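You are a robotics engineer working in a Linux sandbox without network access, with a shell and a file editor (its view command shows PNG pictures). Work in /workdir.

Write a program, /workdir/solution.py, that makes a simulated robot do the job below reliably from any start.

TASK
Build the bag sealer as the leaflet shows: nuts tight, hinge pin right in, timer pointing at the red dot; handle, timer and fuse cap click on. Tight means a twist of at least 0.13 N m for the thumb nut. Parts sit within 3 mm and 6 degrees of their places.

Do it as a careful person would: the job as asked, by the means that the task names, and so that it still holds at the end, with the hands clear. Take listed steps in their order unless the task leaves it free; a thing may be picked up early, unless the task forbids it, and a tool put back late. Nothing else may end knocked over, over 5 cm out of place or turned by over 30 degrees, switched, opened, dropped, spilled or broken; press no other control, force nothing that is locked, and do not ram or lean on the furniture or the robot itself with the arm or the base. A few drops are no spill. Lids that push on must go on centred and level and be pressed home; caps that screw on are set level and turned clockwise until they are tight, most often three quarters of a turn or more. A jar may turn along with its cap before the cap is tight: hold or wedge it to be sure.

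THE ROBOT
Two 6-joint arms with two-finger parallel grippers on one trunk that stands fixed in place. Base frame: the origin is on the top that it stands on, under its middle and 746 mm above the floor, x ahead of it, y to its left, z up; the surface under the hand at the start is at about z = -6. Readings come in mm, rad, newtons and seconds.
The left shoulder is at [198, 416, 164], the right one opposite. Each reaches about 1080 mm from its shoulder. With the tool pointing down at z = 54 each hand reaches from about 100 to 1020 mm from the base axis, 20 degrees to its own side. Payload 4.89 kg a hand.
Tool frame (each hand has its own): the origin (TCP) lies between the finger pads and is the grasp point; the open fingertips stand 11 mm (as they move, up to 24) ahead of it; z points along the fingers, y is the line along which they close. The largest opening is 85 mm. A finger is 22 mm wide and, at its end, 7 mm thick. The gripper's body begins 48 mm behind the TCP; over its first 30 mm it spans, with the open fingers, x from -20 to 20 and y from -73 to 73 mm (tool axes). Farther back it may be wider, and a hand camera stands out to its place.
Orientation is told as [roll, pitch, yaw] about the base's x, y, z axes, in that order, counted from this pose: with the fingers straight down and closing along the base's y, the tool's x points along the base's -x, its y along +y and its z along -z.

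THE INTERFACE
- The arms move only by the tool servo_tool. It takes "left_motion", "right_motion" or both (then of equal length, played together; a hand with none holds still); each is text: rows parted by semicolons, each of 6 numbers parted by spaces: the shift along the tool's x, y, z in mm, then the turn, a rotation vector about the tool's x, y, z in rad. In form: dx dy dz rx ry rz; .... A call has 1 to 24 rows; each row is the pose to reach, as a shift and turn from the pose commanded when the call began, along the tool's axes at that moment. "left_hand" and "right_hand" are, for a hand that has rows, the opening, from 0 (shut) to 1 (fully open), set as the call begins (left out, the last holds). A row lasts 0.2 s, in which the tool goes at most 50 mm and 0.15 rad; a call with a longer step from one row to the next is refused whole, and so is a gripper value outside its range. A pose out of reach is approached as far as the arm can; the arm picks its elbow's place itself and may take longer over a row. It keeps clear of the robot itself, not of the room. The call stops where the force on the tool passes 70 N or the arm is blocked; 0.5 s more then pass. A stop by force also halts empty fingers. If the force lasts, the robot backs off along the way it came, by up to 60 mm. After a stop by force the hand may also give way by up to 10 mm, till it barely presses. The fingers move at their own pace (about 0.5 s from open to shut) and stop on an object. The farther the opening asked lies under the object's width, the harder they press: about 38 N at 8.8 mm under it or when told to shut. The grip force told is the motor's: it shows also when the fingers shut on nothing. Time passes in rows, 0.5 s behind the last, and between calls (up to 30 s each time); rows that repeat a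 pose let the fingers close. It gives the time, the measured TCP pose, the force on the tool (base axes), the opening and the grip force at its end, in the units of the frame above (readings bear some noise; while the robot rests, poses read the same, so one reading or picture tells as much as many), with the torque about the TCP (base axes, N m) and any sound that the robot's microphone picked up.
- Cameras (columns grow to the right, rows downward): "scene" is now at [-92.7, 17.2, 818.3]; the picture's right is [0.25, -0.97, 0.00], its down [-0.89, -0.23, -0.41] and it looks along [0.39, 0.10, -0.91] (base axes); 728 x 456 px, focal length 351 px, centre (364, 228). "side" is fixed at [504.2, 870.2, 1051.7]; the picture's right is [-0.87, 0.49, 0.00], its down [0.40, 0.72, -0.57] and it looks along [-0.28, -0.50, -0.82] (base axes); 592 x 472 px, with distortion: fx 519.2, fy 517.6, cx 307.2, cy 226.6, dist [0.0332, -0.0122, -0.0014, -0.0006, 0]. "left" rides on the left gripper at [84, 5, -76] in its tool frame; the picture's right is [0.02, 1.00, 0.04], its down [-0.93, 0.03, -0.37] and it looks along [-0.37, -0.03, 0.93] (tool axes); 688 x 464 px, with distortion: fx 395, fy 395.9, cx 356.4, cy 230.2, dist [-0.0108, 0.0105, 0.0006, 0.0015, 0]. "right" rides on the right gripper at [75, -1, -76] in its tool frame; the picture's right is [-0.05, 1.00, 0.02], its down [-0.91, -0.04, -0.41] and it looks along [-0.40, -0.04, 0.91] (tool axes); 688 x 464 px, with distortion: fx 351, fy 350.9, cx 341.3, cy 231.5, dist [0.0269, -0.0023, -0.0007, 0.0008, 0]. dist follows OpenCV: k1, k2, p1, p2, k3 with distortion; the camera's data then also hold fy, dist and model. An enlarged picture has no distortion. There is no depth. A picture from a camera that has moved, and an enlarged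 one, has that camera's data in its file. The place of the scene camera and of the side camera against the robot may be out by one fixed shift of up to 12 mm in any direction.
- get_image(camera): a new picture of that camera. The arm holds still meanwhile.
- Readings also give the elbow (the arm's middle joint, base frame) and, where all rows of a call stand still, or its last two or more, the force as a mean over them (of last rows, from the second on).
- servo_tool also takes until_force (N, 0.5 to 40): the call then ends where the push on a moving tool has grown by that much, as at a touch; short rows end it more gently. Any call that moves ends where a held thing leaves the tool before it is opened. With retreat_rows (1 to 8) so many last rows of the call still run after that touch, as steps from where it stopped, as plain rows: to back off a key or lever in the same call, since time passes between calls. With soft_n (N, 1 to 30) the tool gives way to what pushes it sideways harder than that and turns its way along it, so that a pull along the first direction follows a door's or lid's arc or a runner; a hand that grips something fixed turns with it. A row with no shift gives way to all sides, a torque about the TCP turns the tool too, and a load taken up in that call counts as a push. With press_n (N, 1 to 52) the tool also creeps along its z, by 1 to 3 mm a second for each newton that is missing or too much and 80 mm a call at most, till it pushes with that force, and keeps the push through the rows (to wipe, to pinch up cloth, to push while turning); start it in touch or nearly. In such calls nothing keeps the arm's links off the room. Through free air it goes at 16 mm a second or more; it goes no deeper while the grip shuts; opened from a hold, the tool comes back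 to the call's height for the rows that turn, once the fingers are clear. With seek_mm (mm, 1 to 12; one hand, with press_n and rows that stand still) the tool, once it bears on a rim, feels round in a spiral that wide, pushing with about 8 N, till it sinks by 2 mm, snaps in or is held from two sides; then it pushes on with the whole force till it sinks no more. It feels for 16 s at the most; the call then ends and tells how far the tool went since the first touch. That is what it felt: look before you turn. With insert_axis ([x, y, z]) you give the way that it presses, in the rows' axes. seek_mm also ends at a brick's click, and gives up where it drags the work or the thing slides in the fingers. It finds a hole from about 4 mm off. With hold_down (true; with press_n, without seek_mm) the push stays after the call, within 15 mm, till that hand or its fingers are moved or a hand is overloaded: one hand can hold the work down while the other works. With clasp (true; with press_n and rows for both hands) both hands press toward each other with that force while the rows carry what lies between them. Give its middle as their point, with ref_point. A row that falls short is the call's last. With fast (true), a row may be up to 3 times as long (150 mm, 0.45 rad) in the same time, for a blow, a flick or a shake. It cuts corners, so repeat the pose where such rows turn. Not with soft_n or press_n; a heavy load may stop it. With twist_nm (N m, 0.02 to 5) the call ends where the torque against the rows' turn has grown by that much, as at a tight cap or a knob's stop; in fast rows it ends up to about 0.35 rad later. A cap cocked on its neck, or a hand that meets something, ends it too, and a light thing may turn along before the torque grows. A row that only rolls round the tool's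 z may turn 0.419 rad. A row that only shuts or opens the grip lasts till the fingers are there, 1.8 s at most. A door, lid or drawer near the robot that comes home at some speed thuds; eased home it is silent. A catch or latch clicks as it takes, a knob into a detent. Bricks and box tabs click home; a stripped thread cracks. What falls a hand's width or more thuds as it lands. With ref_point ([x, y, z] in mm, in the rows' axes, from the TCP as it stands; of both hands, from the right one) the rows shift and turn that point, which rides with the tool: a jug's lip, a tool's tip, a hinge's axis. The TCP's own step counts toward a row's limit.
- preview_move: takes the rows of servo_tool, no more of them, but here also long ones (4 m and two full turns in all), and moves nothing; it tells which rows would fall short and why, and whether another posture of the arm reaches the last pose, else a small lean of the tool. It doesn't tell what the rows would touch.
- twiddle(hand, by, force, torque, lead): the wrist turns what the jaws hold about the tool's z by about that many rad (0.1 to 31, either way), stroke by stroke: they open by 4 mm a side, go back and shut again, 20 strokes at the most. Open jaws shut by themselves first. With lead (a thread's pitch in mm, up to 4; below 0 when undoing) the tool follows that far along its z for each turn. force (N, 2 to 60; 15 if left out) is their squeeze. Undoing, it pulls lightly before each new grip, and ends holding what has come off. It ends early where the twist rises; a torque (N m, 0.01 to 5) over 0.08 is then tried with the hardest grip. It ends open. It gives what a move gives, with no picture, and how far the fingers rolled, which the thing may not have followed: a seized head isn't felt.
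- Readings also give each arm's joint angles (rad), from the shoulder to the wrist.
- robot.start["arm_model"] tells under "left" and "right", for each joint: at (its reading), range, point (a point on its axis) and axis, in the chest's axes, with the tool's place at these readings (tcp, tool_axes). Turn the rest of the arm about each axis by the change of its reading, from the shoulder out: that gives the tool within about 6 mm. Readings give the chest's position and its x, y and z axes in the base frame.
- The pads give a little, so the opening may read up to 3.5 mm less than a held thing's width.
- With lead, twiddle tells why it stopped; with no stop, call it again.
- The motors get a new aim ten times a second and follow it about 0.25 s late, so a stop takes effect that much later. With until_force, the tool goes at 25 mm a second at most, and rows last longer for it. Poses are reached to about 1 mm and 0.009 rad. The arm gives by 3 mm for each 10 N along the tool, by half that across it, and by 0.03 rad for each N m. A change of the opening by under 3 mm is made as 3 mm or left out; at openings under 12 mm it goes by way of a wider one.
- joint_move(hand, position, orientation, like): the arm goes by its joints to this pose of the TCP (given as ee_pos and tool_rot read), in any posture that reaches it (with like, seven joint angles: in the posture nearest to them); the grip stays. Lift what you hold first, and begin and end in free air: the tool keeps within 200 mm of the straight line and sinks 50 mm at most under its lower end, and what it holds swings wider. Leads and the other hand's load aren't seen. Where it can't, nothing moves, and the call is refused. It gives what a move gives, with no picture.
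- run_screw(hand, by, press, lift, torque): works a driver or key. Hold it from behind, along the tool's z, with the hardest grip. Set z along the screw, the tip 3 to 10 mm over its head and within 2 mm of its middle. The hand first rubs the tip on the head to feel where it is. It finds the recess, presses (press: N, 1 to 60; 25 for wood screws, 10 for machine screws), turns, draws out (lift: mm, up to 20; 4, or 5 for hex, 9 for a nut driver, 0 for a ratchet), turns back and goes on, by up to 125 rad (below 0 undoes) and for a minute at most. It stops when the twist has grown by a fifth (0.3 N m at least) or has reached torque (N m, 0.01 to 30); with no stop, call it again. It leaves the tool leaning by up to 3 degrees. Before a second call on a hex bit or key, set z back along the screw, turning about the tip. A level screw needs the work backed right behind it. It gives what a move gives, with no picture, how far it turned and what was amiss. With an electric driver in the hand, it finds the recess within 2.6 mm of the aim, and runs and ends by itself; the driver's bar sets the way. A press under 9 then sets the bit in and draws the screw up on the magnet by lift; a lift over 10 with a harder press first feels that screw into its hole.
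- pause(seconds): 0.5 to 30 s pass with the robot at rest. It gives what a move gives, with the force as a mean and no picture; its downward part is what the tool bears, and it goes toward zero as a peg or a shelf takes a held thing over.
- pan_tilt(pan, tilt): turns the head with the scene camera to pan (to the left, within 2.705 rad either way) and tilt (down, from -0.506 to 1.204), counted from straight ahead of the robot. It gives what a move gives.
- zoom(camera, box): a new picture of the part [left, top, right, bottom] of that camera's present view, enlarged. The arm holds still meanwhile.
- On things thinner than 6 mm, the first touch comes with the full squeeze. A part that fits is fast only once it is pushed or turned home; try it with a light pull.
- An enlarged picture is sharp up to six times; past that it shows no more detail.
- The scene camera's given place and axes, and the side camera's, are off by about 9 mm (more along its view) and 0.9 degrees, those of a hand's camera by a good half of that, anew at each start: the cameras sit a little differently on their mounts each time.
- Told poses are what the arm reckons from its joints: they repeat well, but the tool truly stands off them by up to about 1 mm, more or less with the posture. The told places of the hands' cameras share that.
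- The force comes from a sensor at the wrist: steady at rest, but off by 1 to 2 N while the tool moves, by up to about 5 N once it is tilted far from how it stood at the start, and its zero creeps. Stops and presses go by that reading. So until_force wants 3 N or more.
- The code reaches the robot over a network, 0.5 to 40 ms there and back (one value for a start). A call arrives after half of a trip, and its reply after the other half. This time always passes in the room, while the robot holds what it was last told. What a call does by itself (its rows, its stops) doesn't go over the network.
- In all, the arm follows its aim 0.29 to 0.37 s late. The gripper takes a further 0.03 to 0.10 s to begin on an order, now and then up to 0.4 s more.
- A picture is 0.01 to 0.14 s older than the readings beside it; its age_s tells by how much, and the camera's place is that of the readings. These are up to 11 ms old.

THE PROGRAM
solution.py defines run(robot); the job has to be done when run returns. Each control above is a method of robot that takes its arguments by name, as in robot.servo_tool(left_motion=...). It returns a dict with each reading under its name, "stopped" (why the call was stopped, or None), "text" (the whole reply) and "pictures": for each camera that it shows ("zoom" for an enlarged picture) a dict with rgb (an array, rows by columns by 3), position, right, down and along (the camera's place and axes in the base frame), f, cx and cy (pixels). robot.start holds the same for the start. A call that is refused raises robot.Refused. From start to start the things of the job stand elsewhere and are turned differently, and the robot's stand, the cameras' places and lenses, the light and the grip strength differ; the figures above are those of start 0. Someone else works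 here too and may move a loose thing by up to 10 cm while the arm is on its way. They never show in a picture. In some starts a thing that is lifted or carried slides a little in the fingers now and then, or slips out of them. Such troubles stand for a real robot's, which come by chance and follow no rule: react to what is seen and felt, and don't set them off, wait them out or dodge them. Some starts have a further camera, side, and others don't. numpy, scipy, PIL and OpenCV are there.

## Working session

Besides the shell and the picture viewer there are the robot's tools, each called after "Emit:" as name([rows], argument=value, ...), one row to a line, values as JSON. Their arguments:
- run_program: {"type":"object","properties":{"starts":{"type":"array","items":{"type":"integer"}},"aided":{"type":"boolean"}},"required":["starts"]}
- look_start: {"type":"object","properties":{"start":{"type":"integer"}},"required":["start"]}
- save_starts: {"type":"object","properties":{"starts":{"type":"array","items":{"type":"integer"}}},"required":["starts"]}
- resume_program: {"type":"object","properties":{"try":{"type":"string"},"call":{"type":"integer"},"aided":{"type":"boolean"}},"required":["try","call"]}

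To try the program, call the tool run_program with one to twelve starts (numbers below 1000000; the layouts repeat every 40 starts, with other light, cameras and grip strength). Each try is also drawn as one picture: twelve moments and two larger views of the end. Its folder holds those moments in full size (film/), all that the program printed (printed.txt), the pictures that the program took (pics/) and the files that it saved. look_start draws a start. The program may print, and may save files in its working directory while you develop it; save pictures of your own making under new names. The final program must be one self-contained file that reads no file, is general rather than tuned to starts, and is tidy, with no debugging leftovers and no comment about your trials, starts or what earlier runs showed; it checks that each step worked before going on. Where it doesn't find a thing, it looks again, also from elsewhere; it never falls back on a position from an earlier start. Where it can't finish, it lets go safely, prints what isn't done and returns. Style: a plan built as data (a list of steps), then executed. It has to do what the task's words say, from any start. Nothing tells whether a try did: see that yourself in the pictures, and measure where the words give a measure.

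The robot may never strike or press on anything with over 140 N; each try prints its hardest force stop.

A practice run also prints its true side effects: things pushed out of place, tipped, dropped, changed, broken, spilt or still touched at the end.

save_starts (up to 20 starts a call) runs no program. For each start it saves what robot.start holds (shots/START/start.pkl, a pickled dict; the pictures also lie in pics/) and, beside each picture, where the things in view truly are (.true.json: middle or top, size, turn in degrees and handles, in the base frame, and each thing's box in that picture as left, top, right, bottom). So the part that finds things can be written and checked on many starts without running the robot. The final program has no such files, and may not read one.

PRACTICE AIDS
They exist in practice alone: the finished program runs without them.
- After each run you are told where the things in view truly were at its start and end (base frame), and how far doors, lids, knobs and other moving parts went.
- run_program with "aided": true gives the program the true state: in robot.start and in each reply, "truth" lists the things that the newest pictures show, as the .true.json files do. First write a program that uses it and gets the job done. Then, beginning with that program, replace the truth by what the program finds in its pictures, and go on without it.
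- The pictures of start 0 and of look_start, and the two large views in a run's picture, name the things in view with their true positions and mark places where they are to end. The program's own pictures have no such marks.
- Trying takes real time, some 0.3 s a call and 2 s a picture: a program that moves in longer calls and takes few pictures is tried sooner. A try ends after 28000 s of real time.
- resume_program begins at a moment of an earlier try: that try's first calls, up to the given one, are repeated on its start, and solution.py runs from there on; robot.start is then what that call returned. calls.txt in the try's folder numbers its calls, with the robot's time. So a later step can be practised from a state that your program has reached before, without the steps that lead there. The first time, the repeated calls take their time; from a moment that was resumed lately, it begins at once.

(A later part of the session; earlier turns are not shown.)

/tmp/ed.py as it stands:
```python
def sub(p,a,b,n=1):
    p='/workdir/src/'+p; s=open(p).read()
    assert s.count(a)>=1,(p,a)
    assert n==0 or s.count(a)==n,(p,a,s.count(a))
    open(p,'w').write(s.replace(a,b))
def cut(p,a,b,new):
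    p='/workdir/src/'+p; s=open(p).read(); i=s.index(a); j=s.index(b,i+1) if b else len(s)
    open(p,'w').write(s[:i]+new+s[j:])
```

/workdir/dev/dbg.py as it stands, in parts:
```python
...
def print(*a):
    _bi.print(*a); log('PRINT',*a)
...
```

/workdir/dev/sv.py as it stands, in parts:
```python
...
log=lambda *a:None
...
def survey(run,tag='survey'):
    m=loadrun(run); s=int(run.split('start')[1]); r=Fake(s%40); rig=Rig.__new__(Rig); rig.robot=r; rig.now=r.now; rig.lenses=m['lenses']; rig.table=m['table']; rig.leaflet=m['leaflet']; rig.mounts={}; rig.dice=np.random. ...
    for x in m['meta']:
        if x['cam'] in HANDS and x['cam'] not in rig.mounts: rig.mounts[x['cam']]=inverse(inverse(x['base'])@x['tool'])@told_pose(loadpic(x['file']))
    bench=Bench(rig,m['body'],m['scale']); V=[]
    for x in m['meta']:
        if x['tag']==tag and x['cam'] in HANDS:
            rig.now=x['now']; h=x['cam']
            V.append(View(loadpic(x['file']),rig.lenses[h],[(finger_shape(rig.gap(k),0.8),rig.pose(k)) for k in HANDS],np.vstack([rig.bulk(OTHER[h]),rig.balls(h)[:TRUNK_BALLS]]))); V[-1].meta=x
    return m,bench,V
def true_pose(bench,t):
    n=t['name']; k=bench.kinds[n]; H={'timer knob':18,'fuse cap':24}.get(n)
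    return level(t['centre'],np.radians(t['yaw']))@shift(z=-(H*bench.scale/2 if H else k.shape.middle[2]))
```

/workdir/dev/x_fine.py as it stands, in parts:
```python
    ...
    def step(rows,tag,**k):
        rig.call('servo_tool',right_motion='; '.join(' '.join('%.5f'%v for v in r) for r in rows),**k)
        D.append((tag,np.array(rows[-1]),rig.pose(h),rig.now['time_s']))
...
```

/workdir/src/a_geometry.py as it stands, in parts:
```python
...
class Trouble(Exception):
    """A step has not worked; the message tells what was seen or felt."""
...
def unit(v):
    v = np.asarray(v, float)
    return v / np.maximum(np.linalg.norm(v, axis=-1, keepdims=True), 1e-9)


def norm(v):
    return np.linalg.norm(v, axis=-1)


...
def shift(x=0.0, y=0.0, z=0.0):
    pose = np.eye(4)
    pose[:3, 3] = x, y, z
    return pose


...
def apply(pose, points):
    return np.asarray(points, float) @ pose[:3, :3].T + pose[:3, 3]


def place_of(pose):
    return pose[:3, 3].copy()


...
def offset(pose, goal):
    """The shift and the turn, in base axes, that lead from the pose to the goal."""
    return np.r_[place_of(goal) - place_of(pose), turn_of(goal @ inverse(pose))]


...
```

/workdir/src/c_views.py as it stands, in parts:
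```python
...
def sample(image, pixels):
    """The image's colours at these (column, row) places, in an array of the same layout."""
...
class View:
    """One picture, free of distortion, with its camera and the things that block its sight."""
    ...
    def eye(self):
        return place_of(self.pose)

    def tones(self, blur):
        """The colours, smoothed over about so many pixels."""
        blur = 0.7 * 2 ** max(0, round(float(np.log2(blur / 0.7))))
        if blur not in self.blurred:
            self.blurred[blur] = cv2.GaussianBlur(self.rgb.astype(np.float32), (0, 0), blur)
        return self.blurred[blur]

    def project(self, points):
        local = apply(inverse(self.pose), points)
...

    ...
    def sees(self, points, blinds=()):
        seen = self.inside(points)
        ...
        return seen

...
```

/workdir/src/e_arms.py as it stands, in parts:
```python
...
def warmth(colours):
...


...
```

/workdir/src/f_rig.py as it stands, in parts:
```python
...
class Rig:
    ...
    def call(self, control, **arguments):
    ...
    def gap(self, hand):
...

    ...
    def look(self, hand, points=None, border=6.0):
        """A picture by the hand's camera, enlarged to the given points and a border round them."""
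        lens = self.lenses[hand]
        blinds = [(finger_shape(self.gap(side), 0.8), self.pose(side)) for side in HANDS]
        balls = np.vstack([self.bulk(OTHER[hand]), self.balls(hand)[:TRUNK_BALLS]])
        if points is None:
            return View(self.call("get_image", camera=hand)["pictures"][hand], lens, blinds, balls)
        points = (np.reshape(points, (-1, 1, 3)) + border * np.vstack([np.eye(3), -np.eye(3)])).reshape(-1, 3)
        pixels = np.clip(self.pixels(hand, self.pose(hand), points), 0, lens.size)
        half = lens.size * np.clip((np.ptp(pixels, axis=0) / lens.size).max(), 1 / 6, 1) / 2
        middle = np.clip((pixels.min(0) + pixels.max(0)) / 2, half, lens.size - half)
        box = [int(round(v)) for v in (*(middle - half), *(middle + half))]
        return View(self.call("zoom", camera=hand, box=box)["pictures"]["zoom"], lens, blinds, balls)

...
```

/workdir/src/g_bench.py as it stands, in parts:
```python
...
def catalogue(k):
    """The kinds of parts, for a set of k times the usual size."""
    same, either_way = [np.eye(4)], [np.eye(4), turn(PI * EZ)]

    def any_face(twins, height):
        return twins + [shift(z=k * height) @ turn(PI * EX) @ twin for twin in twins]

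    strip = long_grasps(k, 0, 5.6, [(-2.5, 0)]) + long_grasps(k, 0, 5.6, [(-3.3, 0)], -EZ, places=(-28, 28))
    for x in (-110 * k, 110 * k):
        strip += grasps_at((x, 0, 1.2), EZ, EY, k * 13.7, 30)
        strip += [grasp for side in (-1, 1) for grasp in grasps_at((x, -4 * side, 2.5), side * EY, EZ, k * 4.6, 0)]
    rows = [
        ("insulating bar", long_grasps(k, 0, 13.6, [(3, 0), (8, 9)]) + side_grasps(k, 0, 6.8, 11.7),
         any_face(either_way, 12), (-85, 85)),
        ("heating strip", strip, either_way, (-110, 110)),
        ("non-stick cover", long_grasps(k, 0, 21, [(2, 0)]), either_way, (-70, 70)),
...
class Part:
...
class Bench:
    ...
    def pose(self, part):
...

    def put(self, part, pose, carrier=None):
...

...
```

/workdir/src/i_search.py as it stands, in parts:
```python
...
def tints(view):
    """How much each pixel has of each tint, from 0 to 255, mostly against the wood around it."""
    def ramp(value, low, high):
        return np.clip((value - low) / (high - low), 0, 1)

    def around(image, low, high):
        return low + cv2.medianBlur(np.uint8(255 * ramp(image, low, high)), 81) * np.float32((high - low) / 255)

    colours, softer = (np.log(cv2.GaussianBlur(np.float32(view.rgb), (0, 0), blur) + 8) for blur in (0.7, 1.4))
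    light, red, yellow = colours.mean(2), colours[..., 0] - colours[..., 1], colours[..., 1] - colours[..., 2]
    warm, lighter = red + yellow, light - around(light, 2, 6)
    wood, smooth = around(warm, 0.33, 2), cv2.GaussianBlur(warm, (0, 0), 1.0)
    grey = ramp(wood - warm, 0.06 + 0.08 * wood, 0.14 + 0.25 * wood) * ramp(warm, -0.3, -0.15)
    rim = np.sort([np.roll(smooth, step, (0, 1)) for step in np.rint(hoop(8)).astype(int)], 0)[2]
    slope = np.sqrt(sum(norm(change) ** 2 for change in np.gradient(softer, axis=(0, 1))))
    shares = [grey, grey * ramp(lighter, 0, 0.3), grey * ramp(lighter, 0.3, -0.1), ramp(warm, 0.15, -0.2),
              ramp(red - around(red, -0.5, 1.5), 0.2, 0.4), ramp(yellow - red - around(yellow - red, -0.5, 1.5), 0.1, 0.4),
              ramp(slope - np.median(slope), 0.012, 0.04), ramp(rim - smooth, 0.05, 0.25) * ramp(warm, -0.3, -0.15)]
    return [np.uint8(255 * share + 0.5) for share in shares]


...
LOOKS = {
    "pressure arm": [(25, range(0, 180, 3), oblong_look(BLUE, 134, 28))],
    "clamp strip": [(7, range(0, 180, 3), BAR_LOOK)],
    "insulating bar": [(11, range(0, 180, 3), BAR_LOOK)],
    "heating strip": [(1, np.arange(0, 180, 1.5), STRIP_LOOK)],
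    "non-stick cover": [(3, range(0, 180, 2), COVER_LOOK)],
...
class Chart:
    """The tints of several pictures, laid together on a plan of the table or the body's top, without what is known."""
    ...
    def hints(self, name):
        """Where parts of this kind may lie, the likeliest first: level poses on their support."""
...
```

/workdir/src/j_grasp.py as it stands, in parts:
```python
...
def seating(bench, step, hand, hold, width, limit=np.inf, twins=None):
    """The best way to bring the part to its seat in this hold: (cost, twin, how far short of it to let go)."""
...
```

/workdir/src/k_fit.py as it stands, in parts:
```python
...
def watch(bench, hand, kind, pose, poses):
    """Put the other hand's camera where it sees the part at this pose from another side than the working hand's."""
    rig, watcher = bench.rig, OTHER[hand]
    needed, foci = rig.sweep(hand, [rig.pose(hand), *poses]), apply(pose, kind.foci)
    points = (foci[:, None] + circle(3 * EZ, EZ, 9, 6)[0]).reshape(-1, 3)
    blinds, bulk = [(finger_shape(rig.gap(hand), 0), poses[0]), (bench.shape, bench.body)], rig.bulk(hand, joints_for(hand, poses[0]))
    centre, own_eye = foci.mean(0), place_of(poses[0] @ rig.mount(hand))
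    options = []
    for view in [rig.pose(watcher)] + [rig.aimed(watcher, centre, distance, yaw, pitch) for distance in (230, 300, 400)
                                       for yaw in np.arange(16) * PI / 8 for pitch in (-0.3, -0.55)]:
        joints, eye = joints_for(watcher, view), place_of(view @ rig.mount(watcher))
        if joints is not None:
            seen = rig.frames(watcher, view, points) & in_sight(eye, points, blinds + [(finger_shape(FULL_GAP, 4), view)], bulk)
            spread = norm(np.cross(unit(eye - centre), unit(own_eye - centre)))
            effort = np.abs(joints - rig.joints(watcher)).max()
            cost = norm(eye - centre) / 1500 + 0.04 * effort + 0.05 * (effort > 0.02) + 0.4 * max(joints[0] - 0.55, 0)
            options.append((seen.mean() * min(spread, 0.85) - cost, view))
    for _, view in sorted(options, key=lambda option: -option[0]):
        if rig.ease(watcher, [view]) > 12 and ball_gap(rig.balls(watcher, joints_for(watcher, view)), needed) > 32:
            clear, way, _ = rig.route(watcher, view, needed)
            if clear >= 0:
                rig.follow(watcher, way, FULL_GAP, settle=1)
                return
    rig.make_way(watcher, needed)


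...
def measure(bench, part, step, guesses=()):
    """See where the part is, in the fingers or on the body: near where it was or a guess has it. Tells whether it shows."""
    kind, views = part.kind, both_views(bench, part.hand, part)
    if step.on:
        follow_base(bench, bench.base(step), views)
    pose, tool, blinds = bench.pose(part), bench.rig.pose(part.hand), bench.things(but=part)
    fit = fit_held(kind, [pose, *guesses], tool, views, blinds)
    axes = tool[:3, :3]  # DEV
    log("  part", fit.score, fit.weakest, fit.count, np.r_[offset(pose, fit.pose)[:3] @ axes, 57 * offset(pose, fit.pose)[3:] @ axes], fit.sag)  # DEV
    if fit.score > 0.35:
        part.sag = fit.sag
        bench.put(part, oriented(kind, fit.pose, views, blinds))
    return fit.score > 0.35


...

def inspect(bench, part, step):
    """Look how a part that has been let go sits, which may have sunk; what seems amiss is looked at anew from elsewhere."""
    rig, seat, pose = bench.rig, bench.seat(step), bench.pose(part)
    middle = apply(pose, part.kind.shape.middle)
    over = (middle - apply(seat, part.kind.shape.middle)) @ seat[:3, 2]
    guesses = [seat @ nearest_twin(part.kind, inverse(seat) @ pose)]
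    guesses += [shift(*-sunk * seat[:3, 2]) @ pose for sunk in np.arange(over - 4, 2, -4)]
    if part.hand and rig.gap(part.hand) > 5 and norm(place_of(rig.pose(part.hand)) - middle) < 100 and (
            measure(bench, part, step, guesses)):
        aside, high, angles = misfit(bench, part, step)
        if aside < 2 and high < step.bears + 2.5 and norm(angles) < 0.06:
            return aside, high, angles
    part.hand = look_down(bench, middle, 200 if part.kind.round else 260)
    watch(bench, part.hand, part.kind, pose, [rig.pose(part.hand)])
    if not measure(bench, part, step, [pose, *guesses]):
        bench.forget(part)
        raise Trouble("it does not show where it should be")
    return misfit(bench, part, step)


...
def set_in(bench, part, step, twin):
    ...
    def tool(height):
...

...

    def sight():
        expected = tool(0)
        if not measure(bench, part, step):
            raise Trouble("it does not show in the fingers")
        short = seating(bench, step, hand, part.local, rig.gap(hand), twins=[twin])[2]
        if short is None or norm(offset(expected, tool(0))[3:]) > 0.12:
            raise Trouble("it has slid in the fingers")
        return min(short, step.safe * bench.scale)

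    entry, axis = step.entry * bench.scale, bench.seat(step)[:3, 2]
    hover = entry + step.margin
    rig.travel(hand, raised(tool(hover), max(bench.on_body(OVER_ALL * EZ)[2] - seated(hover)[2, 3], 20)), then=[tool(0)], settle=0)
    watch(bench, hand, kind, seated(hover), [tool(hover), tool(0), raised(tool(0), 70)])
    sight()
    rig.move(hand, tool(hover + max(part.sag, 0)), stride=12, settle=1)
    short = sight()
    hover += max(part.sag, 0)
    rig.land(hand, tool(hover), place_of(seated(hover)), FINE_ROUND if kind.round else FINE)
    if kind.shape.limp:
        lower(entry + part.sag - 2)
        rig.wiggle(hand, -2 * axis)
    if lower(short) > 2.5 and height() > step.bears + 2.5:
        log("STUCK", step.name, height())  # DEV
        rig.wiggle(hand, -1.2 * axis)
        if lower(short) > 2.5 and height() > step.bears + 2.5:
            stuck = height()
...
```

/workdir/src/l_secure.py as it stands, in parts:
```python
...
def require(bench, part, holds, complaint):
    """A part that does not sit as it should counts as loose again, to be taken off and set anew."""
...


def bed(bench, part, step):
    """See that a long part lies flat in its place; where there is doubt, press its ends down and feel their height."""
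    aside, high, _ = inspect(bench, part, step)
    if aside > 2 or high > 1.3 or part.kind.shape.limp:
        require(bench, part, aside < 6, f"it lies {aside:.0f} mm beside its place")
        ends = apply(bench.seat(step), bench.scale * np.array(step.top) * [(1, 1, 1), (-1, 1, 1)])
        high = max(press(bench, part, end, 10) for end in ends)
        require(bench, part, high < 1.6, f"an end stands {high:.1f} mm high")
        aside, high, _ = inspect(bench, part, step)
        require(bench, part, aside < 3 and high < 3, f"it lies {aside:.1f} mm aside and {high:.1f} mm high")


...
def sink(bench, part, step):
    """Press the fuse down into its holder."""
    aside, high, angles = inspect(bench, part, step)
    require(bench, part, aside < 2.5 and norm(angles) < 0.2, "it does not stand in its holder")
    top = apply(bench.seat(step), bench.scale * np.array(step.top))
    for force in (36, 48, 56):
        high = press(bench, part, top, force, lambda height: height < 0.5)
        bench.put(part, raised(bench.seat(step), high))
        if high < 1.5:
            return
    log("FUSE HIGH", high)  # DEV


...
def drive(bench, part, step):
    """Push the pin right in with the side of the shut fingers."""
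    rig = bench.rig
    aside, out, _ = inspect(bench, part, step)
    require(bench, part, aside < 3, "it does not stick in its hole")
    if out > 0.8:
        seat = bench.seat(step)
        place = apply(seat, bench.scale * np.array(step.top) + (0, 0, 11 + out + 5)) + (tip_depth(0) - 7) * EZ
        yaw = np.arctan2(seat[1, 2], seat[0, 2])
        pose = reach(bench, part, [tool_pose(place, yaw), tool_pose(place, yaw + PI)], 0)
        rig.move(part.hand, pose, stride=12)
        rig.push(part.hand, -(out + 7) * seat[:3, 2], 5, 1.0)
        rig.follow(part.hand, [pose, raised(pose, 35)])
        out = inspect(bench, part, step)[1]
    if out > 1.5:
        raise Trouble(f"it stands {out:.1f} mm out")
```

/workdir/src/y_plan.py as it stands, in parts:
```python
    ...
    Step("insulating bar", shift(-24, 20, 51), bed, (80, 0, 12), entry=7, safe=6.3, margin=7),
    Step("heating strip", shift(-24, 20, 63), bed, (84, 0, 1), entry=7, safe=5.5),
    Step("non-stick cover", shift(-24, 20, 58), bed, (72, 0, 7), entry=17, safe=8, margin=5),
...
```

View /tmp/m.png

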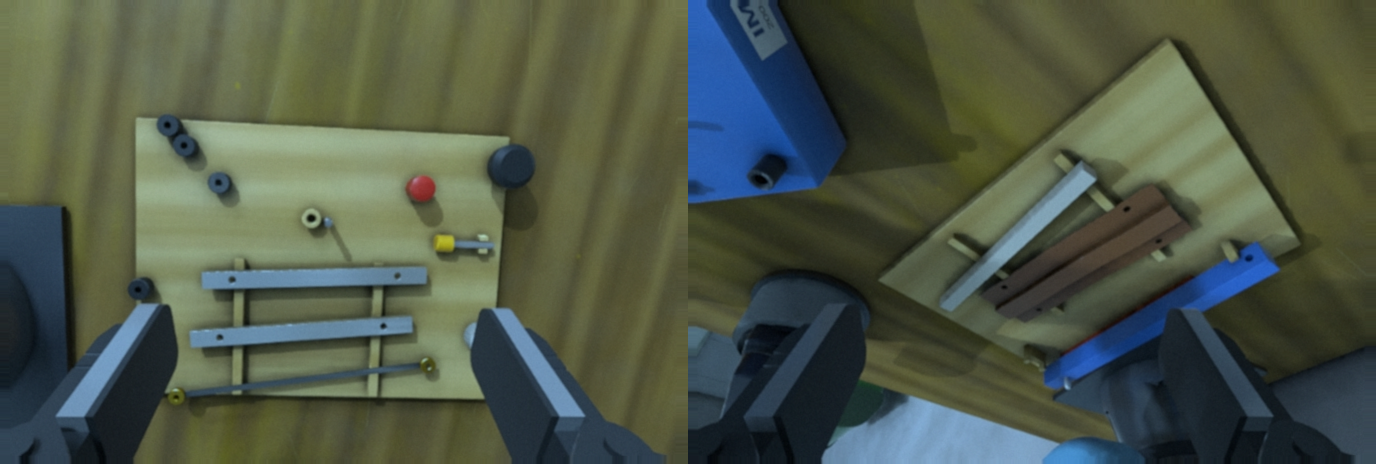

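```bash
cd /workdir && sed -n '/^class Lens/,/^def find_marks/p' src/c_views.py; grep -n "warm\|tones\|rgb" src/h_calibrate.py; cd dev; cat > t48.py <<'E'
exec(open('/workdir/dev/sv.py').read())
for d in sorted(glob.glob('/workdir/runs/01[1356]_start*')):
    run=os.path.basename(d); m,b,V=survey(run); V=[v for v in V if v.focal[0]<600]; R=[];C=[];K=[]
    for v in V:
        T=v.meta['tool']; P=apply(T,[(11,s*45.5,z) for s in (-1,1) for z in range(-22,6,3)])
        col=np.log(sample(v.tones(1),v.project(P))+8); c=np.median(col-col.mean(1,keepdims=True),0); R.append(c[0]-c[2])
        for t in v.meta['truth'] or []:
            if t['name'] in('clamp strip','thumb nut'):
                p=np.array([t['centre']])+((0,0,3) if t['name'][0]=='c' else (5.5,0,6))
                if v.sees(p)[0]: (C if t['name'][0]=='c' else K).append((warmth(sample(v.tones(1),v.project(p)))[0],R[-1]))
    W=np.median([np.median(warmth(np.float32(v.rgb[:250:8,::8]))) for v in V])
    f=lambda C: np.median(np.array(C)[:,0]) if C else np.nan
    print(f"{run[9:]}: f {np.min(R):.2f} {np.median(R):.2f} {np.max(R):.2f} c {f(C):.2f} n {f(K):.2f} w {W:.2f}",end=' | ',flush=True)
E
python3 t48.py
```

```text
class Lens:
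    """A camera's pinhole data, and the corrections of its told place: at its arm's base and at its own seat."""

    def __init__(self, picture):
        self.focal = np.array([picture["f"], picture.get("fy", picture["f"])], float)
        self.centre = np.array([picture["cx"], picture["cy"]], float)
        self.size = np.array(picture["rgb"].shape[1::-1])
        self.base, self.error = np.eye(4), np.eye(4)


def told_pose(picture):
    pose = shift(*picture["position"])
    left, _, right = np.linalg.svd(np.c_[picture["right"], picture["down"], picture["along"]])
    pose[:3, :3] = left @ right
    return pose


class View:
    """One picture, free of distortion, with its camera and the things that block its sight."""

    def __init__(self, picture, lens, blinds=(), balls=()):
        own = Lens(picture)
        self.focal, self.centre, self.size = own.focal, own.centre - 0.5, own.size
        self.told, self.blinds = told_pose(picture), list(blinds)
        self.pose = lens.base @ self.told @ lens.error
        self.balls = balls
        self.rgb = np.ascontiguousarray(picture["rgb"])
        if "dist" in picture:
            matrix = np.diag([*self.focal, 1.0])
            matrix[:2, 2] = self.centre
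            maps = cv2.initUndistortRectifyMap(matrix, np.array(picture["dist"], float), None, matrix,
                                               tuple(self.size), cv2.CV_32FC1)
            self.rgb = cv2.remap(self.rgb, *maps, cv2.INTER_CUBIC, borderMode=cv2.BORDER_REPLICATE)
        self.blurred = {}

    @property
    def eye(self):
        return place_of(self.pose)

    def tones(self, blur):
        """The colours, smoothed over about so many pixels."""
        blur = 0.7 * 2 ** max(0, round(float(np.log2(blur / 0.7))))
        if blur not in self.blurred:
            self.blurred[blur] = cv2.GaussianBlur(self.rgb.astype(np.float32), (0, 0), blur)
        return self.blurred[blur]

    def project(self, points):
        local = apply(inverse(self.pose), points)
        return self.centre + self.focal * local[..., :2] / np.maximum(local[..., 2:], 1.0)

    def inside(self, points, margin=3):
        pixels = self.project(points)
        return ((pixels >= margin) & (pixels <= self.size - 1 - margin)).all(-1)

    def sees(self, points, blinds=()):
        seen = self.inside(points)
        seen[seen] = in_sight(self.eye, points[seen], self.blinds + list(blinds), self.balls)
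        return seen

    def on_level(self, pixels, z):
        """Where the rays through these pixels meet the height z."""
        flat = (np.asarray(pixels, float) - self.centre) / self.focal
        rays = np.concatenate([flat, np.ones_like(flat[..., :1])], -1) @ self.pose[:3, :3].T
        return self.eye + rays * (z - self.eye[2]) / rays[..., 2:]

    def grain(self, point):
        """The size of a pixel at this point."""
        return norm(point - self.eye) / self.focal[0]


# ---------------------------------------------------------------- edge fitting

def find_marks(view, shape, fit, reach, spacing, blinds):
13:    cold = -warmth(sample(view.tones(2), view.project(grid)))
11: f 0.01 0.12 0.20 c 0.16 n 0.07 w 0.75 | 14: f 0.18 0.22 0.32 c 0.16 n 0.21 w 1.05 | 17: f 0.01 0.12 0.15 c 0.16 n 0.15 w 0.69 | 28: f 0.22 0.28 0.38 c 0.25 n 0.29 w 0.79 | 3: f 0.19 0.26 0.38 c 0.19 n 0.20 w 0.77 | 5: f 0.02 0.09 0.18 c 0.08 n 0.09 w 0.62 | 6: f 0.13 0.25 0.40 c 0.22 n 0.23 w 0.63 | 7: f 0.05 0.24 0.40 c 0.27 n 0.28 w 1.02 | 11: f 0.01 0.11 0.22 c 0.16 n 0.14 w 0.75 | 130: f 0.12 0.26 0.32 c 0.13 n 0.19 w 0.65 | Traceback (most recent call last):
  File "/workdir/dev/t48.py", line 3, in <module>
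    run=os.path.basename(d); m,b,V=survey(run); V=[v for v in V if v.focal[0]<600]; R=[];C=[];K=[]
                                   ~~~~~~^^^^^
  File "<string>", line 5, in survey
  File "<string>", line 21, in loadrun
FileNotFoundError: [Errno 2] No such file or directory: '/workdir/runs/013_start14/meta.pkl'
```

```bash
cd /workdir/dev && sed -i 's/01\[1356\]_start/01[56]_start/' t48.py && python3 t48.py; echo; sed -n 1,45p ../src/h_calibrate.py; grep -n "def finger_boxes" -A14 ../src/b_shapes.py
```

```text
201: f 0.09 0.17 0.29 c 0.15 n 0.10 w 0.60 | 205: f 0.06 0.27 0.41 c 0.25 n 0.27 w 0.60 | 206: f 0.12 0.20 0.36 c 0.19 n 0.21 w 0.88 | 207: f 0.24 0.32 0.44 c 0.24 n 0.28 w 0.76 | 208: f 0.08 0.12 0.81 c 0.14 n 0.11 w 0.66 | 210: f 0.19 0.25 0.39 c 0.26 n 0.25 w 0.78 | 212: f 0.04 0.15 0.21 c 0.11 n 0.12 w 0.56 | 214: f 0.12 0.19 0.67 c 0.12 n 0.19 w 0.66 | 217: f 0.01 0.20 0.37 c 0.18 n 0.14 w 0.67 | 219: f 0.11 0.30 0.46 c 0.32 n 0.23 w 1.12 | 237: f 0.23 0.37 0.54 c 0.18 n 0.11 w 0.87 | 239: f -0.04 0.07 0.14 c 0.01 n -0.00 w 0.48 | 240: f -0.49 -0.40 0.26 c -0.40 n -0.46 w 0.29 | 242: f 0.12 0.21 0.32 c -0.01 n 0.21 w 0.82 | 244: f 0.19 0.27 0.39 c 0.16 n 0.22 w 0.91 | 245: f 0.09 0.25 0.44 c 0.28 n 0.29 w 0.63 | 249: f 0.14 0.29 0.42 c 0.20 n 0.18 w 0.94 | 253: f 0.15 0.34 0.52 c 0.29 n 0.24 w 1.04 | 255: f 0.28 0.42 0.53 c 0.21 n 0.30 w 1.00 | 256: f 0.12 0.20 0.42 c 0.01 n 0.06 w 0.54 | 258: f -0.05 0.10 0.25 c 0.04 n 0.10 w 0.61 | 259: f 0.07 0.15 0.23 c 0.07 n 0.04 w 0.60 | 277: f -0.05 0.04 0.14 c 0.05 n 0.02 w 0.41 | 279: f 0.12 0.22 0.30 c 0.19 n 0.15 w 1.03 | 
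# ---------------------------------------------------------------- finding the body; the cameras' true seats

USUAL_SCALE = 0.96


def spot_body(view, table, leaflet):
    """About where the body stands in this view, either way round: the large blue oblong. Also how well it shows."""
    step, z = 6.0, table[2, 3] + 42
    grid = apply(table, plan_grid((-TABLE_DEPTH, 0), (-TABLE_WIDTH / 2, TABLE_WIDTH / 2), step, 42))
    seen = view.sees(grid, [(LEAFLET_STAND, leaflet)])
    if not seen.any():
        return Fit(table)
    cold = -warmth(sample(view.tones(2), view.project(grid)))
    blue = (np.clip((cold - 0.4 * max(np.percentile(cold[seen], 99), 0.3)) * 6, -1, 1) * seen).astype(np.float32)
    cells = plan_grid((-180, 181), (-180, 181), step, 0)
    best = Fit(table)
    for yaw in np.radians(np.arange(0, 180, 4)):
        x, y = np.abs(cells @ heading(yaw)), np.abs(cells @ heading(yaw + PI / 2))
        inner, outer = (x < 146) & (y < 62), (x < 170) & (y < 86)
        score = cv2.filter2D(blue, -1, (1.4 * inner - 0.4 * outer) / inner.sum(), borderType=cv2.BORDER_CONSTANT)
        cell = np.unravel_index(score.argmax(), score.shape)
        if score[cell] > best.score:
            best = Fit(level((*grid[cell][:2], table[2, 3]), yaw + yaw_of(table)), float(score[cell]))
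    return best


def easy_view(rig, hand, point, distance, yaw, pitch):
    """A tool pose that looks at the point from about this side, or None."""
    for aside in (0, 0.3, -0.3, 0.6, -0.6, 0.9, -0.9):
        pose = rig.aimed(hand, point, distance, yaw + aside, pitch)
        if rig.ease(hand, [pose]) > 15 and rig.route(hand, pose)[0] >= 0:
            return pose
    return None


def fit_body_roughly(bench, view, guesses):
    """The body in this picture, from guesses that may be well off."""
    fits, fitted = [], [(part.kind.shape, part.local) for part in bench.parts if part.carrier == "body"]
    for x, y in itertools.product((0, -16, 16), repeat=2):
        for start in (shift(x, y) @ guess for guess in guesses):
            pose = fit_edges(bench.rough_shape, start, [view], (20, 20, 20, 0.01, 0.01, 0.2), (14, 10, 7, 5, 3, 2), 4,
                             [(shape, start @ local) for shape, local in fitted]).pose
            fits.append(fit_edges(bench.shape, pose, [view], (9, 9, 9, 0.02, 0.02, 0.05), (4, 3, 2, 1, 0.5), 1.5,
                                  [(shape, pose @ local) for shape, local in fitted]))
        if best_fit(fits).score > 0.55:
```

Emit:
save_starts(starts=[300,301,302,303,304,305,306,307,308,309,310,311,312,313,314,315,316,317,318,319])

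```text
shots/300: start.pkl, pics/000_scene.true.json, pics/000_right.true.json, pics/000_left.true.json, pics/000_side.true.json
shots/301: start.pkl, pics/000_scene.true.json, pics/000_right.true.json, pics/000_left.true.json, pics/000_side.true.json
shots/302: start.pkl, pics/000_scene.true.json, pics/000_right.true.json, pics/000_left.true.json, pics/000_side.true.json
shots/303: start.pkl, pics/000_scene.true.json, pics/000_right.true.json, pics/000_left.true.json, pics/000_side.true.json
shots/304: start.pkl, pics/000_scene.true.json, pics/000_right.true.json, pics/000_left.true.json, pics/000_side.true.json
shots/305: start.pkl, pics/000_scene.true.json, pics/000_right.true.json, pics/000_left.true.json, pics/000_side.true.json
shots/306: start.pkl, pics/000_scene.true.json, pics/000_right.true.json, pics/000_left.true.json, pics/000_side.true.json
shots/307: start.pkl, pics/000_scene.true.json, pics/000_right.true.json, pics/000_left.true.json, pics/000_side.true.json
shots/308: start.pkl, pics/000_scene.true.json, pics/000_right.true.json, pics/000_left.true.json, pics/000_side.true.json
shots/309: start.pkl, pics/000_scene.true.json, pics/000_right.true.json, pics/000_left.true.json, pics/000_side.true.json
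shots/310: start.pkl, pics/000_scene.true.json, pics/000_right.true.json, pics/000_left.true.json, pics/000_side.true.json
shots/311: start.pkl, pics/000_scene.true.json, pics/000_right.true.json, pics/000_left.true.json, pics/000_side.true.json
shots/312: start.pkl, pics/000_scene.true.json, pics/000_right.true.json, pics/000_left.true.json, pics/000_side.true.json
shots/313: start.pkl, pics/000_scene.true.json, pics/000_right.true.json, pics/000_left.true.json, pics/000_side.true.json
shots/314: start.pkl, pics/000_scene.true.json, pics/000_right.true.json, pics/000_left.true.json, pics/000_side.true.json
shots/315: start.pkl, pics/000_scene.true.json, pics/000_right.true.json, pics/000_left.true.json, pics/000_side.true.json
shots/316: start.pkl, pics/000_scene.true.json, pics/000_right.true.json, pics/000_left.true.json, pics/000_side.true.json
shots/317: start.pkl, pics/000_scene.true.json, pics/000_right.true.json, pics/000_left.true.json, pics/000_side.true.json
shots/318: start.pkl, pics/000_scene.true.json, pics/000_right.true.json, pics/000_left.true.json, pics/000_side.true.json
shots/319: start.pkl, pics/000_scene.true.json, pics/000_right.true.json, pics/000_left.true.json, pics/000_side.true.json
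```

```bash
cd /workdir/runs && sed -n '/======= 0/,/======= 1 /p' 016_start258/log.txt | grep "SET IN\|PRESS\|PRINT\|  part\|misfit\|STUCK\|  body" | head -24 | cut -c1-130; grep -h "^cal\|^align" 016_start258/log.txt; grep -h -B14 "not tight" 016_start258/log.txt 016_start279/log.txt | grep "TW\|  part\|misfit\|PRINT\|  body" | cut -c1-140; df -h /workdir | tail -1
```

```text
  misfit [-88.74 258.73 -32.31 -90.67 283.77 -32.13] [ 0.   -0.06  8.8 ]
  misfit [-88.74 258.73 -32.31 -90.67 283.77 -32.13] [ 0.   -0.06  8.8 ]
  body right 0.664 2197 [ 0.05 -0.39  0.15 -0.04 -0.01  0.02]
  body left 0.696 776 [ 0.12  0.07 -0.03  0.    0.   -0.  ]
  part 0.896 0.892 1241 [-4.53 -0.29 -3.26 -0.   -0.56  0.38] 0.0
  body right 0.724 1968 [-0.19 -0.24  0.07 -0.02 -0.01 -0.04]
  body left 0.832 666 [ 0.01  0.02 -0.    0.    0.    0.  ]
  part 0.869 0.865 1308 [ 1.03 -0.25  0.21  0.11 -0.05 -0.17] 0.0
SET IN insulating bar short 6.064 height 7.389
  body right 0.696 3479 [-0.14 -0.36  0.15 -0.01  0.   -0.01]
  body left 0.723 1622 [-0.16 -0.13 -0.07  0.    0.    0.01]
  part 0.843 0.709 1599 [ 0.52  0.07  1.65 -0.    0.86  0.04] 0.0
  misfit [ 0.55 -0.23  3.9   0.51 -0.2   7.55] [-0.   -1.28  0.01]
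  body right 0.719 3377 [-0.29 -0.14 -0.06  0.    0.01  0.02]
  body left 0.713 3376 [ 0.29 -0.11  0.04  0.    0.   -0.01]
  part 0.75 0.702 1549 [ 0.88  1.59  3.19 -0.47  0.77 -0.1 ] 0.0
  misfit [ 2.97 -0.47 -0.09  2.85 -0.62  6.15] [ 0.   -2.19 -0.05]
PRESS 10 5.381 0
PRESS 10 -0.019 0
PRINT insulating bar: an end stands 5.4 mm high
  body right 0.69 2214 [-0.23 -0.03 -0.03 -0.02 -0.01  0.05]
  body left 0.685 780 [-0.22  0.15  0.01  0.    0.   -0.  ]
  part 0.847 0.842 1226 [-3.77 -0.64 -3.29 -0.12 -0.76  0.18] 0.0
  body right 0.746 2084 [ 0.08 -0.23  0.09 -0.02 -0.02  0.08]
align 0.623 904 [  9.42 -13.32  -0.53]
cal right [-1.74 -3.   -9.79] 0.963 [316.6   -8.31  -0.2 ] 3.108 [0.26 0.09 0.13 0.21 0.13]
align 0.622 904 [-0.54 18.1  13.64]
cal left [-3.9   0.31  8.49] 0.962 [316.36  -7.57   0.12] 3.105 [0.09 0.1  0.06 0.07 0.07]
align 0.625 904 [-0.53 -6.54 -8.31]
TW the twist at the wrist rose to the torque asked for -0.642
  body right 0.812 84 [-0.74 -0.04  0.08 -0.    0.   -0.02]
  body left 0.72 297 [-0.52  0.8   0.18  0.    0.    0.05]
  part 0.779 0.712 240 [ 1.34  0.19  3.94 -0.   -0.    0.03] 0.0
  misfit [ 0.61 -1.44  2.28] [ 0.  0. -0.]
PRINT thumb nut: it is not tight, and stands 2.3 mm high
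TW the twist at the wrist rose to the torque asked for -0.178
  body right 0.82 84 [-0.39 -0.66 -0.03  0.    0.   -0.03]
  body left 0.736 259 [-0.06  0.16  0.03  0.    0.    0.01]
  part 0.747 0.735 238 [ 0.04 -0.71 -0.25  0.    0.   -0.01] 0.0
  misfit [ 1.15 -0.91  2.45] [0. 0. 0.]
PRINT thumb nut: it is not tight, and stands 2.5 mm high
TW None -0.545
TW the twist at the wrist rose to the torque asked for 0.403
  body left 0.612 283 [-0.6   0.23 -0.08  0.    0.   -0.04]
  part 0.788 0.722 240 [ 1.6   0.13  2.06 -0.   -0.   -0.14] 0.0
  misfit [-0.29  1.89  2.23] [-0. -0.  0.]
PRINT thumb nut: it is not tight, and stands 2.2 mm high
/dev/vda        252G  8.3G   73G  11% /
```

```bash
cd /workdir/runs && for s in 242 255 258 277; do grep -v "^   pic" 016_start$s/log.txt | grep -B12 -A7 "fingers closed\|fingers met" | grep "choice\|pick fit\|PRINT\|until_force=4.5\|until_force=3.5\|n=3 " | sed 's/ T=\[[^]]*\]//' | cut -c1-175; echo; done; ls ../shots | wc -l
```

```text
   #578 t=1049.8 servo until_force=4.5 r n=4 p=[201.0,247.1,22.3] r=[-0.002,-0.002,0.146] F=[0.1,-0.3,0.5] gap=25.9/0.1 
   #579 t=1051.2 servo hand=7.95 r n=3 p=[201.0,247.1,22.2] r=[-0.002,-0.002,0.146] F=[0.2,-0.1,0.3] gap=7.9/0.1 
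   #580 t=1052.7 servo hand=15.0 r n=3 p=[201.0,247.1,22.2] r=[-0.002,-0.002,0.146] F=[0.1,0.0,0.3] gap=14.8/0.0 
   #581 t=1053.8 servo r n=3 p=[201.1,247.0,57.0] r=[0.0,-0.002,0.146] F=[-0.5,0.0,-0.1] gap=14.8/0.1 
PRINT thumb nut: the fingers closed to 7.9 mm, not to 17.0
choice thumb nut 23.807 left 26 (array([-3.75,  1.4 ,  7.5 ]), array([-0.47,  0.17, -0.87]))
pick fit 0.012 0.012 0.011 210 [ 1.28 -1.75  0.85 -0.    0.    0.04] z 1.756 sag 0.0
PRINT thumb nut: it is no longer where it was seen

pick fit 0.646 0.637 0.625 1353 [-2.04 -0.22  0.34 -0.07  0.21  0.01] z 17.216 sag 0.0
   #203 t=261.5 servo until_force=4.5 r n=3 p=[320.1,76.7,33.1] r=[0.002,0.007,0.3] F=[0.0,0.0,0.3] gap=13.6/0.2 
   #204 t=262.9 servo hand=0.0 r n=3 p=[320.2,76.6,35.1] r=[0.002,0.005,0.3] F=[-0.9,-0.2,5.3] gap=0.0/35.1 
   #205 t=264.8 servo hand=13.0 r n=3 p=[320.2,76.6,35.2] r=[0.002,0.007,0.3] F=[0.0,0.1,-0.1] gap=12.8/0.0 
   #206 t=266.0 servo r n=3 p=[319.6,76.0,67.8] r=[0.002,0.007,0.3] F=[-0.2,0.1,-0.9] gap=12.8/0.1 
PRINT heating strip: the fingers closed to 0.0 mm, not to 5.4
choice heating strip 9.27 right 14 (array([-14. ,   0. ,  -2.5]), array([ 0.,  0., -1.]))
pick fit 0.575 0.623 0.599 1629 [ 0.83  1.02 -0.47 -0.03  0.09 -0.42] z 16.746 sag 0.0
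choice arm handle 2.268 left 44 (array([ 0. ,  0. , 10.5]), array([ 0.,  0., -1.]))
pick fit 0.845 0.839 0.805 560 [ 0.23 -0.04  0.18 -0.   -0.   -0.  ] z -0.145 sag 0.0
   #967 t=1704.8 servo until_force=4.5 l n=6 p=[441.1,291.8,28.6] r=[-0.003,-0.002,-0.633] F=[-0.2,0.2,0.3] gap=44.4/0.1 
   #968 t=1706.2 servo hand=25.74 l n=3 p=[441.1,291.8,28.6] r=[-0.003,-0.002,-0.633] F=[0.1,0.2,0.6] gap=25.2/0.1 
   #969 t=1707.6 servo hand=32.0 l n=3 p=[441.2,291.8,28.6] r=[-0.003,-0.002,-0.633] F=[0.0,0.1,0.6] gap=32.4/0.1 
   #970 t=1708.8 servo l n=3 p=[440.8,291.9,63.4] r=[-0.003,-0.002,-0.633] F=[0.1,0.0,-0.1] gap=32.4/0.1 
PRINT arm handle: the fingers closed to 25.2 mm, not to 34.7
choice arm handle 2.309 left 44 (array([ 0. ,  0. , 10.5]), array([ 0.,  0., -1.]))
pick fit 0.097 0.083 0.019 525 [  3.23   0.39   1.14   2.66 -12.06  -0.1 ] z 0.994 sag 0.0
PRINT arm handle: it is no longer where it was seen

choice pressure arm 500.0 None 0 None
choice pressure arm 21.056 right 40 (array([-30.89,   7.53,  15.3 ]), array([0., 1., 0.]))
pick fit 0.861 0.844 0.363 2004 [-0.7  -0.12 -0.52  0.01 -0.06  0.01] z 9.073 sag 0.0
   #1060 t=1987.3 servo until_force=4.5 r n=6 p=[465.2,-534.7,30.4] r=[-0.004,-0.003,-2.944] F=[0.7,-0.2,0.7] gap=40.6/0.3 stopped in row 6 (right hand): the force on the tool
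PRINT pressure arm: the fingers met something beside it
choice pressure arm 500.0 None 0 None
choice pressure arm 21.902 right 40 (array([25.11,  7.53, 15.3 ]), array([0., 1., 0.]))
pick fit 0.876 0.761 0.259 1429 [ 0.18  0.53  0.31  0.02 -0.08  0.01] z 9.383 sag 0.0

choice thumb nut 13.211 left 26 (array([ 0. , -0. ,  4.5]), array([-0.22,  0.14, -0.97]))
pick fit 0.847 0.796 0.747 240 [-0.37 -0.14 -0.44  0.    0.   -0.  ] z 8.033 sag 0.0
   #483 t=741.8 servo until_force=4.5 l n=4 p=[282.8,373.7,35.4] r=[-0.002,0.26,-0.7] F=[1.0,-1.3,1.0] gap=26.5/0.3 stopped in row 4 (left hand): the force on the tool changed
PRINT thumb nut: the fingers met something beside it
choice thumb nut 19.743 left 26 (array([0. , 0. , 4.5]), array([-0.15, -0.21, -0.97]))
pick fit 0.823 0.783 0.745 244 [-0.28  0.21  0.24 -0.    0.    0.01] z 8.274 sag 0.0

66
```

```bash
cd /workdir && python3 - <<'E'
import sys; sys.path.insert(0,'/workdir/dev')
from ed import *
# colour cast
sub('c_views.py','''        self.base, self.error = np.eye(4), np.eye(4)
''','''        self.base, self.error = np.eye(4), np.eye(4)
        self.greys = []         # how warm the grey fingers have looked in its pictures

    def cast(self):
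        """By how much its pictures are warmer than those in ordinary light."""
        grey = np.median(self.greys)
        return float(grey - np.clip(grey, 0.1, 0.35))
''')
sub('c_views.py','''        self.balls = balls
''','''        self.lens, self.balls = lens, balls
''')
sub('f_rig.py','''            return View(self.call("get_image", camera=hand)["pictures"][hand], lens, blinds, balls)
''','''            view = View(self.call("get_image", camera=hand)["pictures"][hand], lens, blinds, balls)
            flanks = [(11, side * (self.gap(hand) / 2 + 3), z) for side in (-1, 1) for z in range(-16, 6, 3)]
            lens.greys.append(np.median(warmth(sample(view.rgb, view.project(apply(self.pose(hand), flanks))) + 0.0)))
            return view
''')
sub('i_search.py','warm, lighter = red + yellow, light','warm, lighter = red + yellow - view.lens.cast(), light')
# watcher from the side for long parts
sub('k_fit.py','''            spread = norm(np.cross(unit(eye - centre), unit(own_eye - centre)))
''','''            spread = norm(np.cross(*unit(np.array([eye - centre, own_eye - centre]) @ pose[:3, :3] * (kind.round, 1, 1))))
''')
# one camera tells no depth
sub('k_fit.py','''    axes = tool[:3, :3]  # DEV
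''','''    if views and norm(views[0].eye - views[-1].eye) < 20:      # one camera alone does not tell the distance
        ray = unit(apply(pose, kind.shape.middle) - views[0].eye)
        fit.pose = shift(*-(offset(pose, fit.pose)[:3] @ ray) * ray) @ fit.pose
    axes = tool[:3, :3]  # DEV
''')
cut('k_fit.py','    def sight():','    entry, axis =','''    def sight():
        expected = tool(0)
        if not measure(bench, part, step):
            raise Trouble("it does not show in the fingers")
        if norm(offset(expected, tool(0))[3:]) > 0.12:
            raise Trouble("it has swung in the fingers")

''')
sub('k_fit.py','''    short = sight()
    hover += max(part.sag, 0)
''','''    sight()
    short = seating(bench, step, hand, part.local, rig.gap(hand), twins=[twin])[2]
    if short is None:
        raise Trouble("it has slid in the fingers")
    short, hover = np.clip(short - 1, 0, step.safe * bench.scale), hover + max(part.sag, 0)
''')
sub('g_bench.py','[(-2.5, 0)]','[(-3.8, 0)]')
sub('y_plan.py','entry=7, safe=5.5','entry=7, safe=5.8')
sub('k_fit.py','def inspect(bench, part, step):','def inspect(bench, part, step, proud=1.3):')
sub('k_fit.py','high < step.bears + 2.5 and','high < proud and')
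sub('k_fit.py','''"""Look how a part that has been let go sits, which may have sunk; what seems amiss is looked at anew from elsewhere."""''',
'''"""Look how a part that has been let go sits; if it seems askew or more than so much proud, look anew from elsewhere."""''')
sub('l_secure.py','''    aside, high, _ = inspect(bench, part, step)
    require(bench, part, aside < 2.5 and high''','''    aside, high, _ = inspect(bench, part, step, step.bears + 2)
    require(bench, part, aside < 2.5 and high''')
sub('l_secure.py','''    aside, high, angles = inspect(bench, part, step)
    require(bench, part, aside < 2.5 and norm(angles) < 0.2''','''    aside, high, angles = inspect(bench, part, step, step.bears + 2)
    require(bench, part, aside < 2.5 and norm(angles) < 0.2''')
sub('l_secure.py','''    aside, high, angles = inspect(bench, part, step)
    if rig.clicks <= 0 or high > 1.5''','''    aside, high, angles = inspect(bench, part, step, step.bears + 2)
    if rig.clicks <= 0 or high > 1.5''')
sub('l_secure.py','aside, out, _ = inspect(bench, part, step)','aside, out, _ = inspect(bench, part, step, step.safe)')
E
grep -n "^def sample" -A10 src/*.py | cut -d- -f3- ; cd dev; python3 - <<'E'
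import re
s=open('sv.py').read()
if 'greys' not in s:
    s=s.replace("    return m,bench,V","    for v in V:\n        if v.focal[0]<600: v.lens.greys.append(np.median(warmth(sample(v.rgb,v.project(apply(v.meta['tool'],[(11,s*45.5,z) for s in (-1,1) for z in range(-16,6,3)])))+0.0)))\n    return m,bench,V")
    open('sv.py','w').write(s)
E
cat > t49.py <<'E'
# rank and score of the true parts among the hints, optionally under other light
exec(open('/workdir/dev/sv.py').read())
for run in sys.argv[2:]:
  for gains in eval(sys.argv[1]):
    m,b,V=survey(run); V=[v for v in V if v.focal[0]<600 and 'zoom' not in v.meta['file']][:12]; A=[]
    for l in m['lenses'].values(): l.greys=[]
    for v in V:
        v.rgb=np.uint8(np.clip(v.rgb*np.array(gains),0,255))
        v.lens.greys.append(np.median(warmth(sample(v.rgb,v.project(apply(v.meta['tool'],[(11,s*45.5,z) for s in (-1,1) for z in range(-16,6,3)])))+0.0)))
        for t in v.meta['truth'] or []:
            if t['name'] in b.kinds and not any(u['name']==t['name'] and norm(np.array(u['centre'])-t['centre'])<8 for u in A): A.append(t)
    out=[]
    for n in LOOKS:
        T=[t for t in A if t['name']==n]; H=list(itertools.islice(Chart(b,V).hints(n),12))
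        for t in T:
            r=[(i,s) for i,(s,h) in enumerate(H) if norm(place_of(h)[:2]-t['centre'][:2])<14]
            if not r or r[0][0]>=len(T)+1 or r[0][1]<0.66: out.append(f"{n[:6]}:{(r[0][0],round(float(r[0][1]),2)) if r else None}")
        for t in T:
            P=true_pose(b,t); b.put(Part(b.kinds[n],P),P)
    print(run[9:],gains,len(A),*out,flush=True)
E
python3 t49.py '[(1,1,1)]' 016_start240; (python3 t49.py '[(1,1,1),(.7,1,1.25),(1.15,1,.7),(.8,1.1,.9),(1.1,.85,1.1),(.5,.5,.5),(1.5,1.5,1.5)]' 016_start277 > /tmp/a.txt & python3 t49.py '[(1,1,1),(.7,1,1.25),(1.15,1,.7),(.8,1.1,.9),(1.1,.85,1.1),(.5,.5,.5),(1.5,1.5,1.5)]' 016_start253 > /tmp/b.txt; wait); cat /tmp/a.txt /tmp/b.txt
```

```text
src/c_views.py:42:def sample(image, pixels):
    """The image's colours at these (column, row) places, in an array of the same layout."""
    flat = pixels.reshape(-1, 2).astype(np.float32)
    count = len(flat)
    grid = np.resize(flat, (count // 512 + 1, 512, 2))
    seen = cv2.remap(image, grid, None, cv2.INTER_LINEAR, borderMode=cv2.BORDER_REPLICATE)
    return seen.reshape(-1, *image.shape[2:])[:count].reshape(*pixels.shape[:-1], *image.shape[2:])


class Lens:
    """A camera's pinhole data, and the corrections of its told place: at its arm's base and at its own seat."""
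240 (1, 1, 1) 15
277 (1, 1, 1) 15
277 (0.7, 1, 1.25) 15
277 (1.15, 1, 0.7) 15
277 (0.8, 1.1, 0.9) 15
277 (1.1, 0.85, 1.1) 15
277 (0.5, 0.5, 0.5) 15
277 (1.5, 1.5, 1.5) 15 clamp :(3, 0.71) cerami:(4, 0.58)
253 (1, 1, 1) 15 insula:(0, 0.63) cerami:(4, 0.67)
253 (0.7, 1, 1.25) 15 cerami:(3, 0.68)
253 (1.15, 1, 0.7) 15 insula:(1, 0.57) cerami:(3, 0.66)
253 (0.8, 1.1, 0.9) 15 cerami:(3, 0.67)
253 (1.1, 0.85, 1.1) 15 insula:(0, 0.65) cerami:(4, 0.67)
253 (0.5, 0.5, 0.5) 15 insula:(2, 0.52) cerami:(2, 0.65)
253 (1.5, 1.5, 1.5) 15 timer :(6, 0.76)
```

Emit:
save_starts(starts=[320,321,322,323,324,325,326,327,328,329,330,331,332,333,334,335,336,337,338,339])

```text
shots/320: start.pkl, pics/000_scene.true.json, pics/000_right.true.json, pics/000_left.true.json, pics/000_side.true.json
shots/321: start.pkl, pics/000_scene.true.json, pics/000_right.true.json, pics/000_left.true.json, pics/000_side.true.json
shots/322: start.pkl, pics/000_scene.true.json, pics/000_right.true.json, pics/000_left.true.json, pics/000_side.true.json
shots/323: start.pkl, pics/000_scene.true.json, pics/000_right.true.json, pics/000_left.true.json, pics/000_side.true.json
shots/324: start.pkl, pics/000_scene.true.json, pics/000_right.true.json, pics/000_left.true.json, pics/000_side.true.json
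shots/325: start.pkl, pics/000_scene.true.json, pics/000_right.true.json, pics/000_left.true.json, pics/000_side.true.json
shots/326: start.pkl, pics/000_scene.true.json, pics/000_right.true.json, pics/000_left.true.json, pics/000_side.true.json
shots/327: start.pkl, pics/000_scene.true.json, pics/000_right.true.json, pics/000_left.true.json, pics/000_side.true.json
shots/328: start.pkl, pics/000_scene.true.json, pics/000_right.true.json, pics/000_left.true.json, pics/000_side.true.json
shots/329: start.pkl, pics/000_scene.true.json, pics/000_right.true.json, pics/000_left.true.json, pics/000_side.true.json
shots/330: start.pkl, pics/000_scene.true.json, pics/000_right.true.json, pics/000_left.true.json, pics/000_side.true.json
shots/331: start.pkl, pics/000_scene.true.json, pics/000_right.true.json, pics/000_left.true.json, pics/000_side.true.json
shots/332: start.pkl, pics/000_scene.true.json, pics/000_right.true.json, pics/000_left.true.json, pics/000_side.true.json
shots/333: start.pkl, pics/000_scene.true.json, pics/000_right.true.json, pics/000_left.true.json, pics/000_side.true.json
shots/334: start.pkl, pics/000_scene.true.json, pics/000_right.true.json, pics/000_left.true.json, pics/000_side.true.json
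shots/335: start.pkl, pics/000_scene.true.json, pics/000_right.true.json, pics/000_left.true.json, pics/000_side.true.json
shots/336: start.pkl, pics/000_scene.true.json, pics/000_right.true.json, pics/000_left.true.json, pics/000_side.true.json
shots/337: start.pkl, pics/000_scene.true.json, pics/000_right.true.json, pics/000_left.true.json, pics/000_side.true.json
shots/338: start.pkl, pics/000_scene.true.json, pics/000_right.true.json, pics/000_left.true.json, pics/000_side.true.json
shots/339: start.pkl, pics/000_scene.true.json, pics/000_right.true.json, pics/000_left.true.json, pics/000_side.true.json
```

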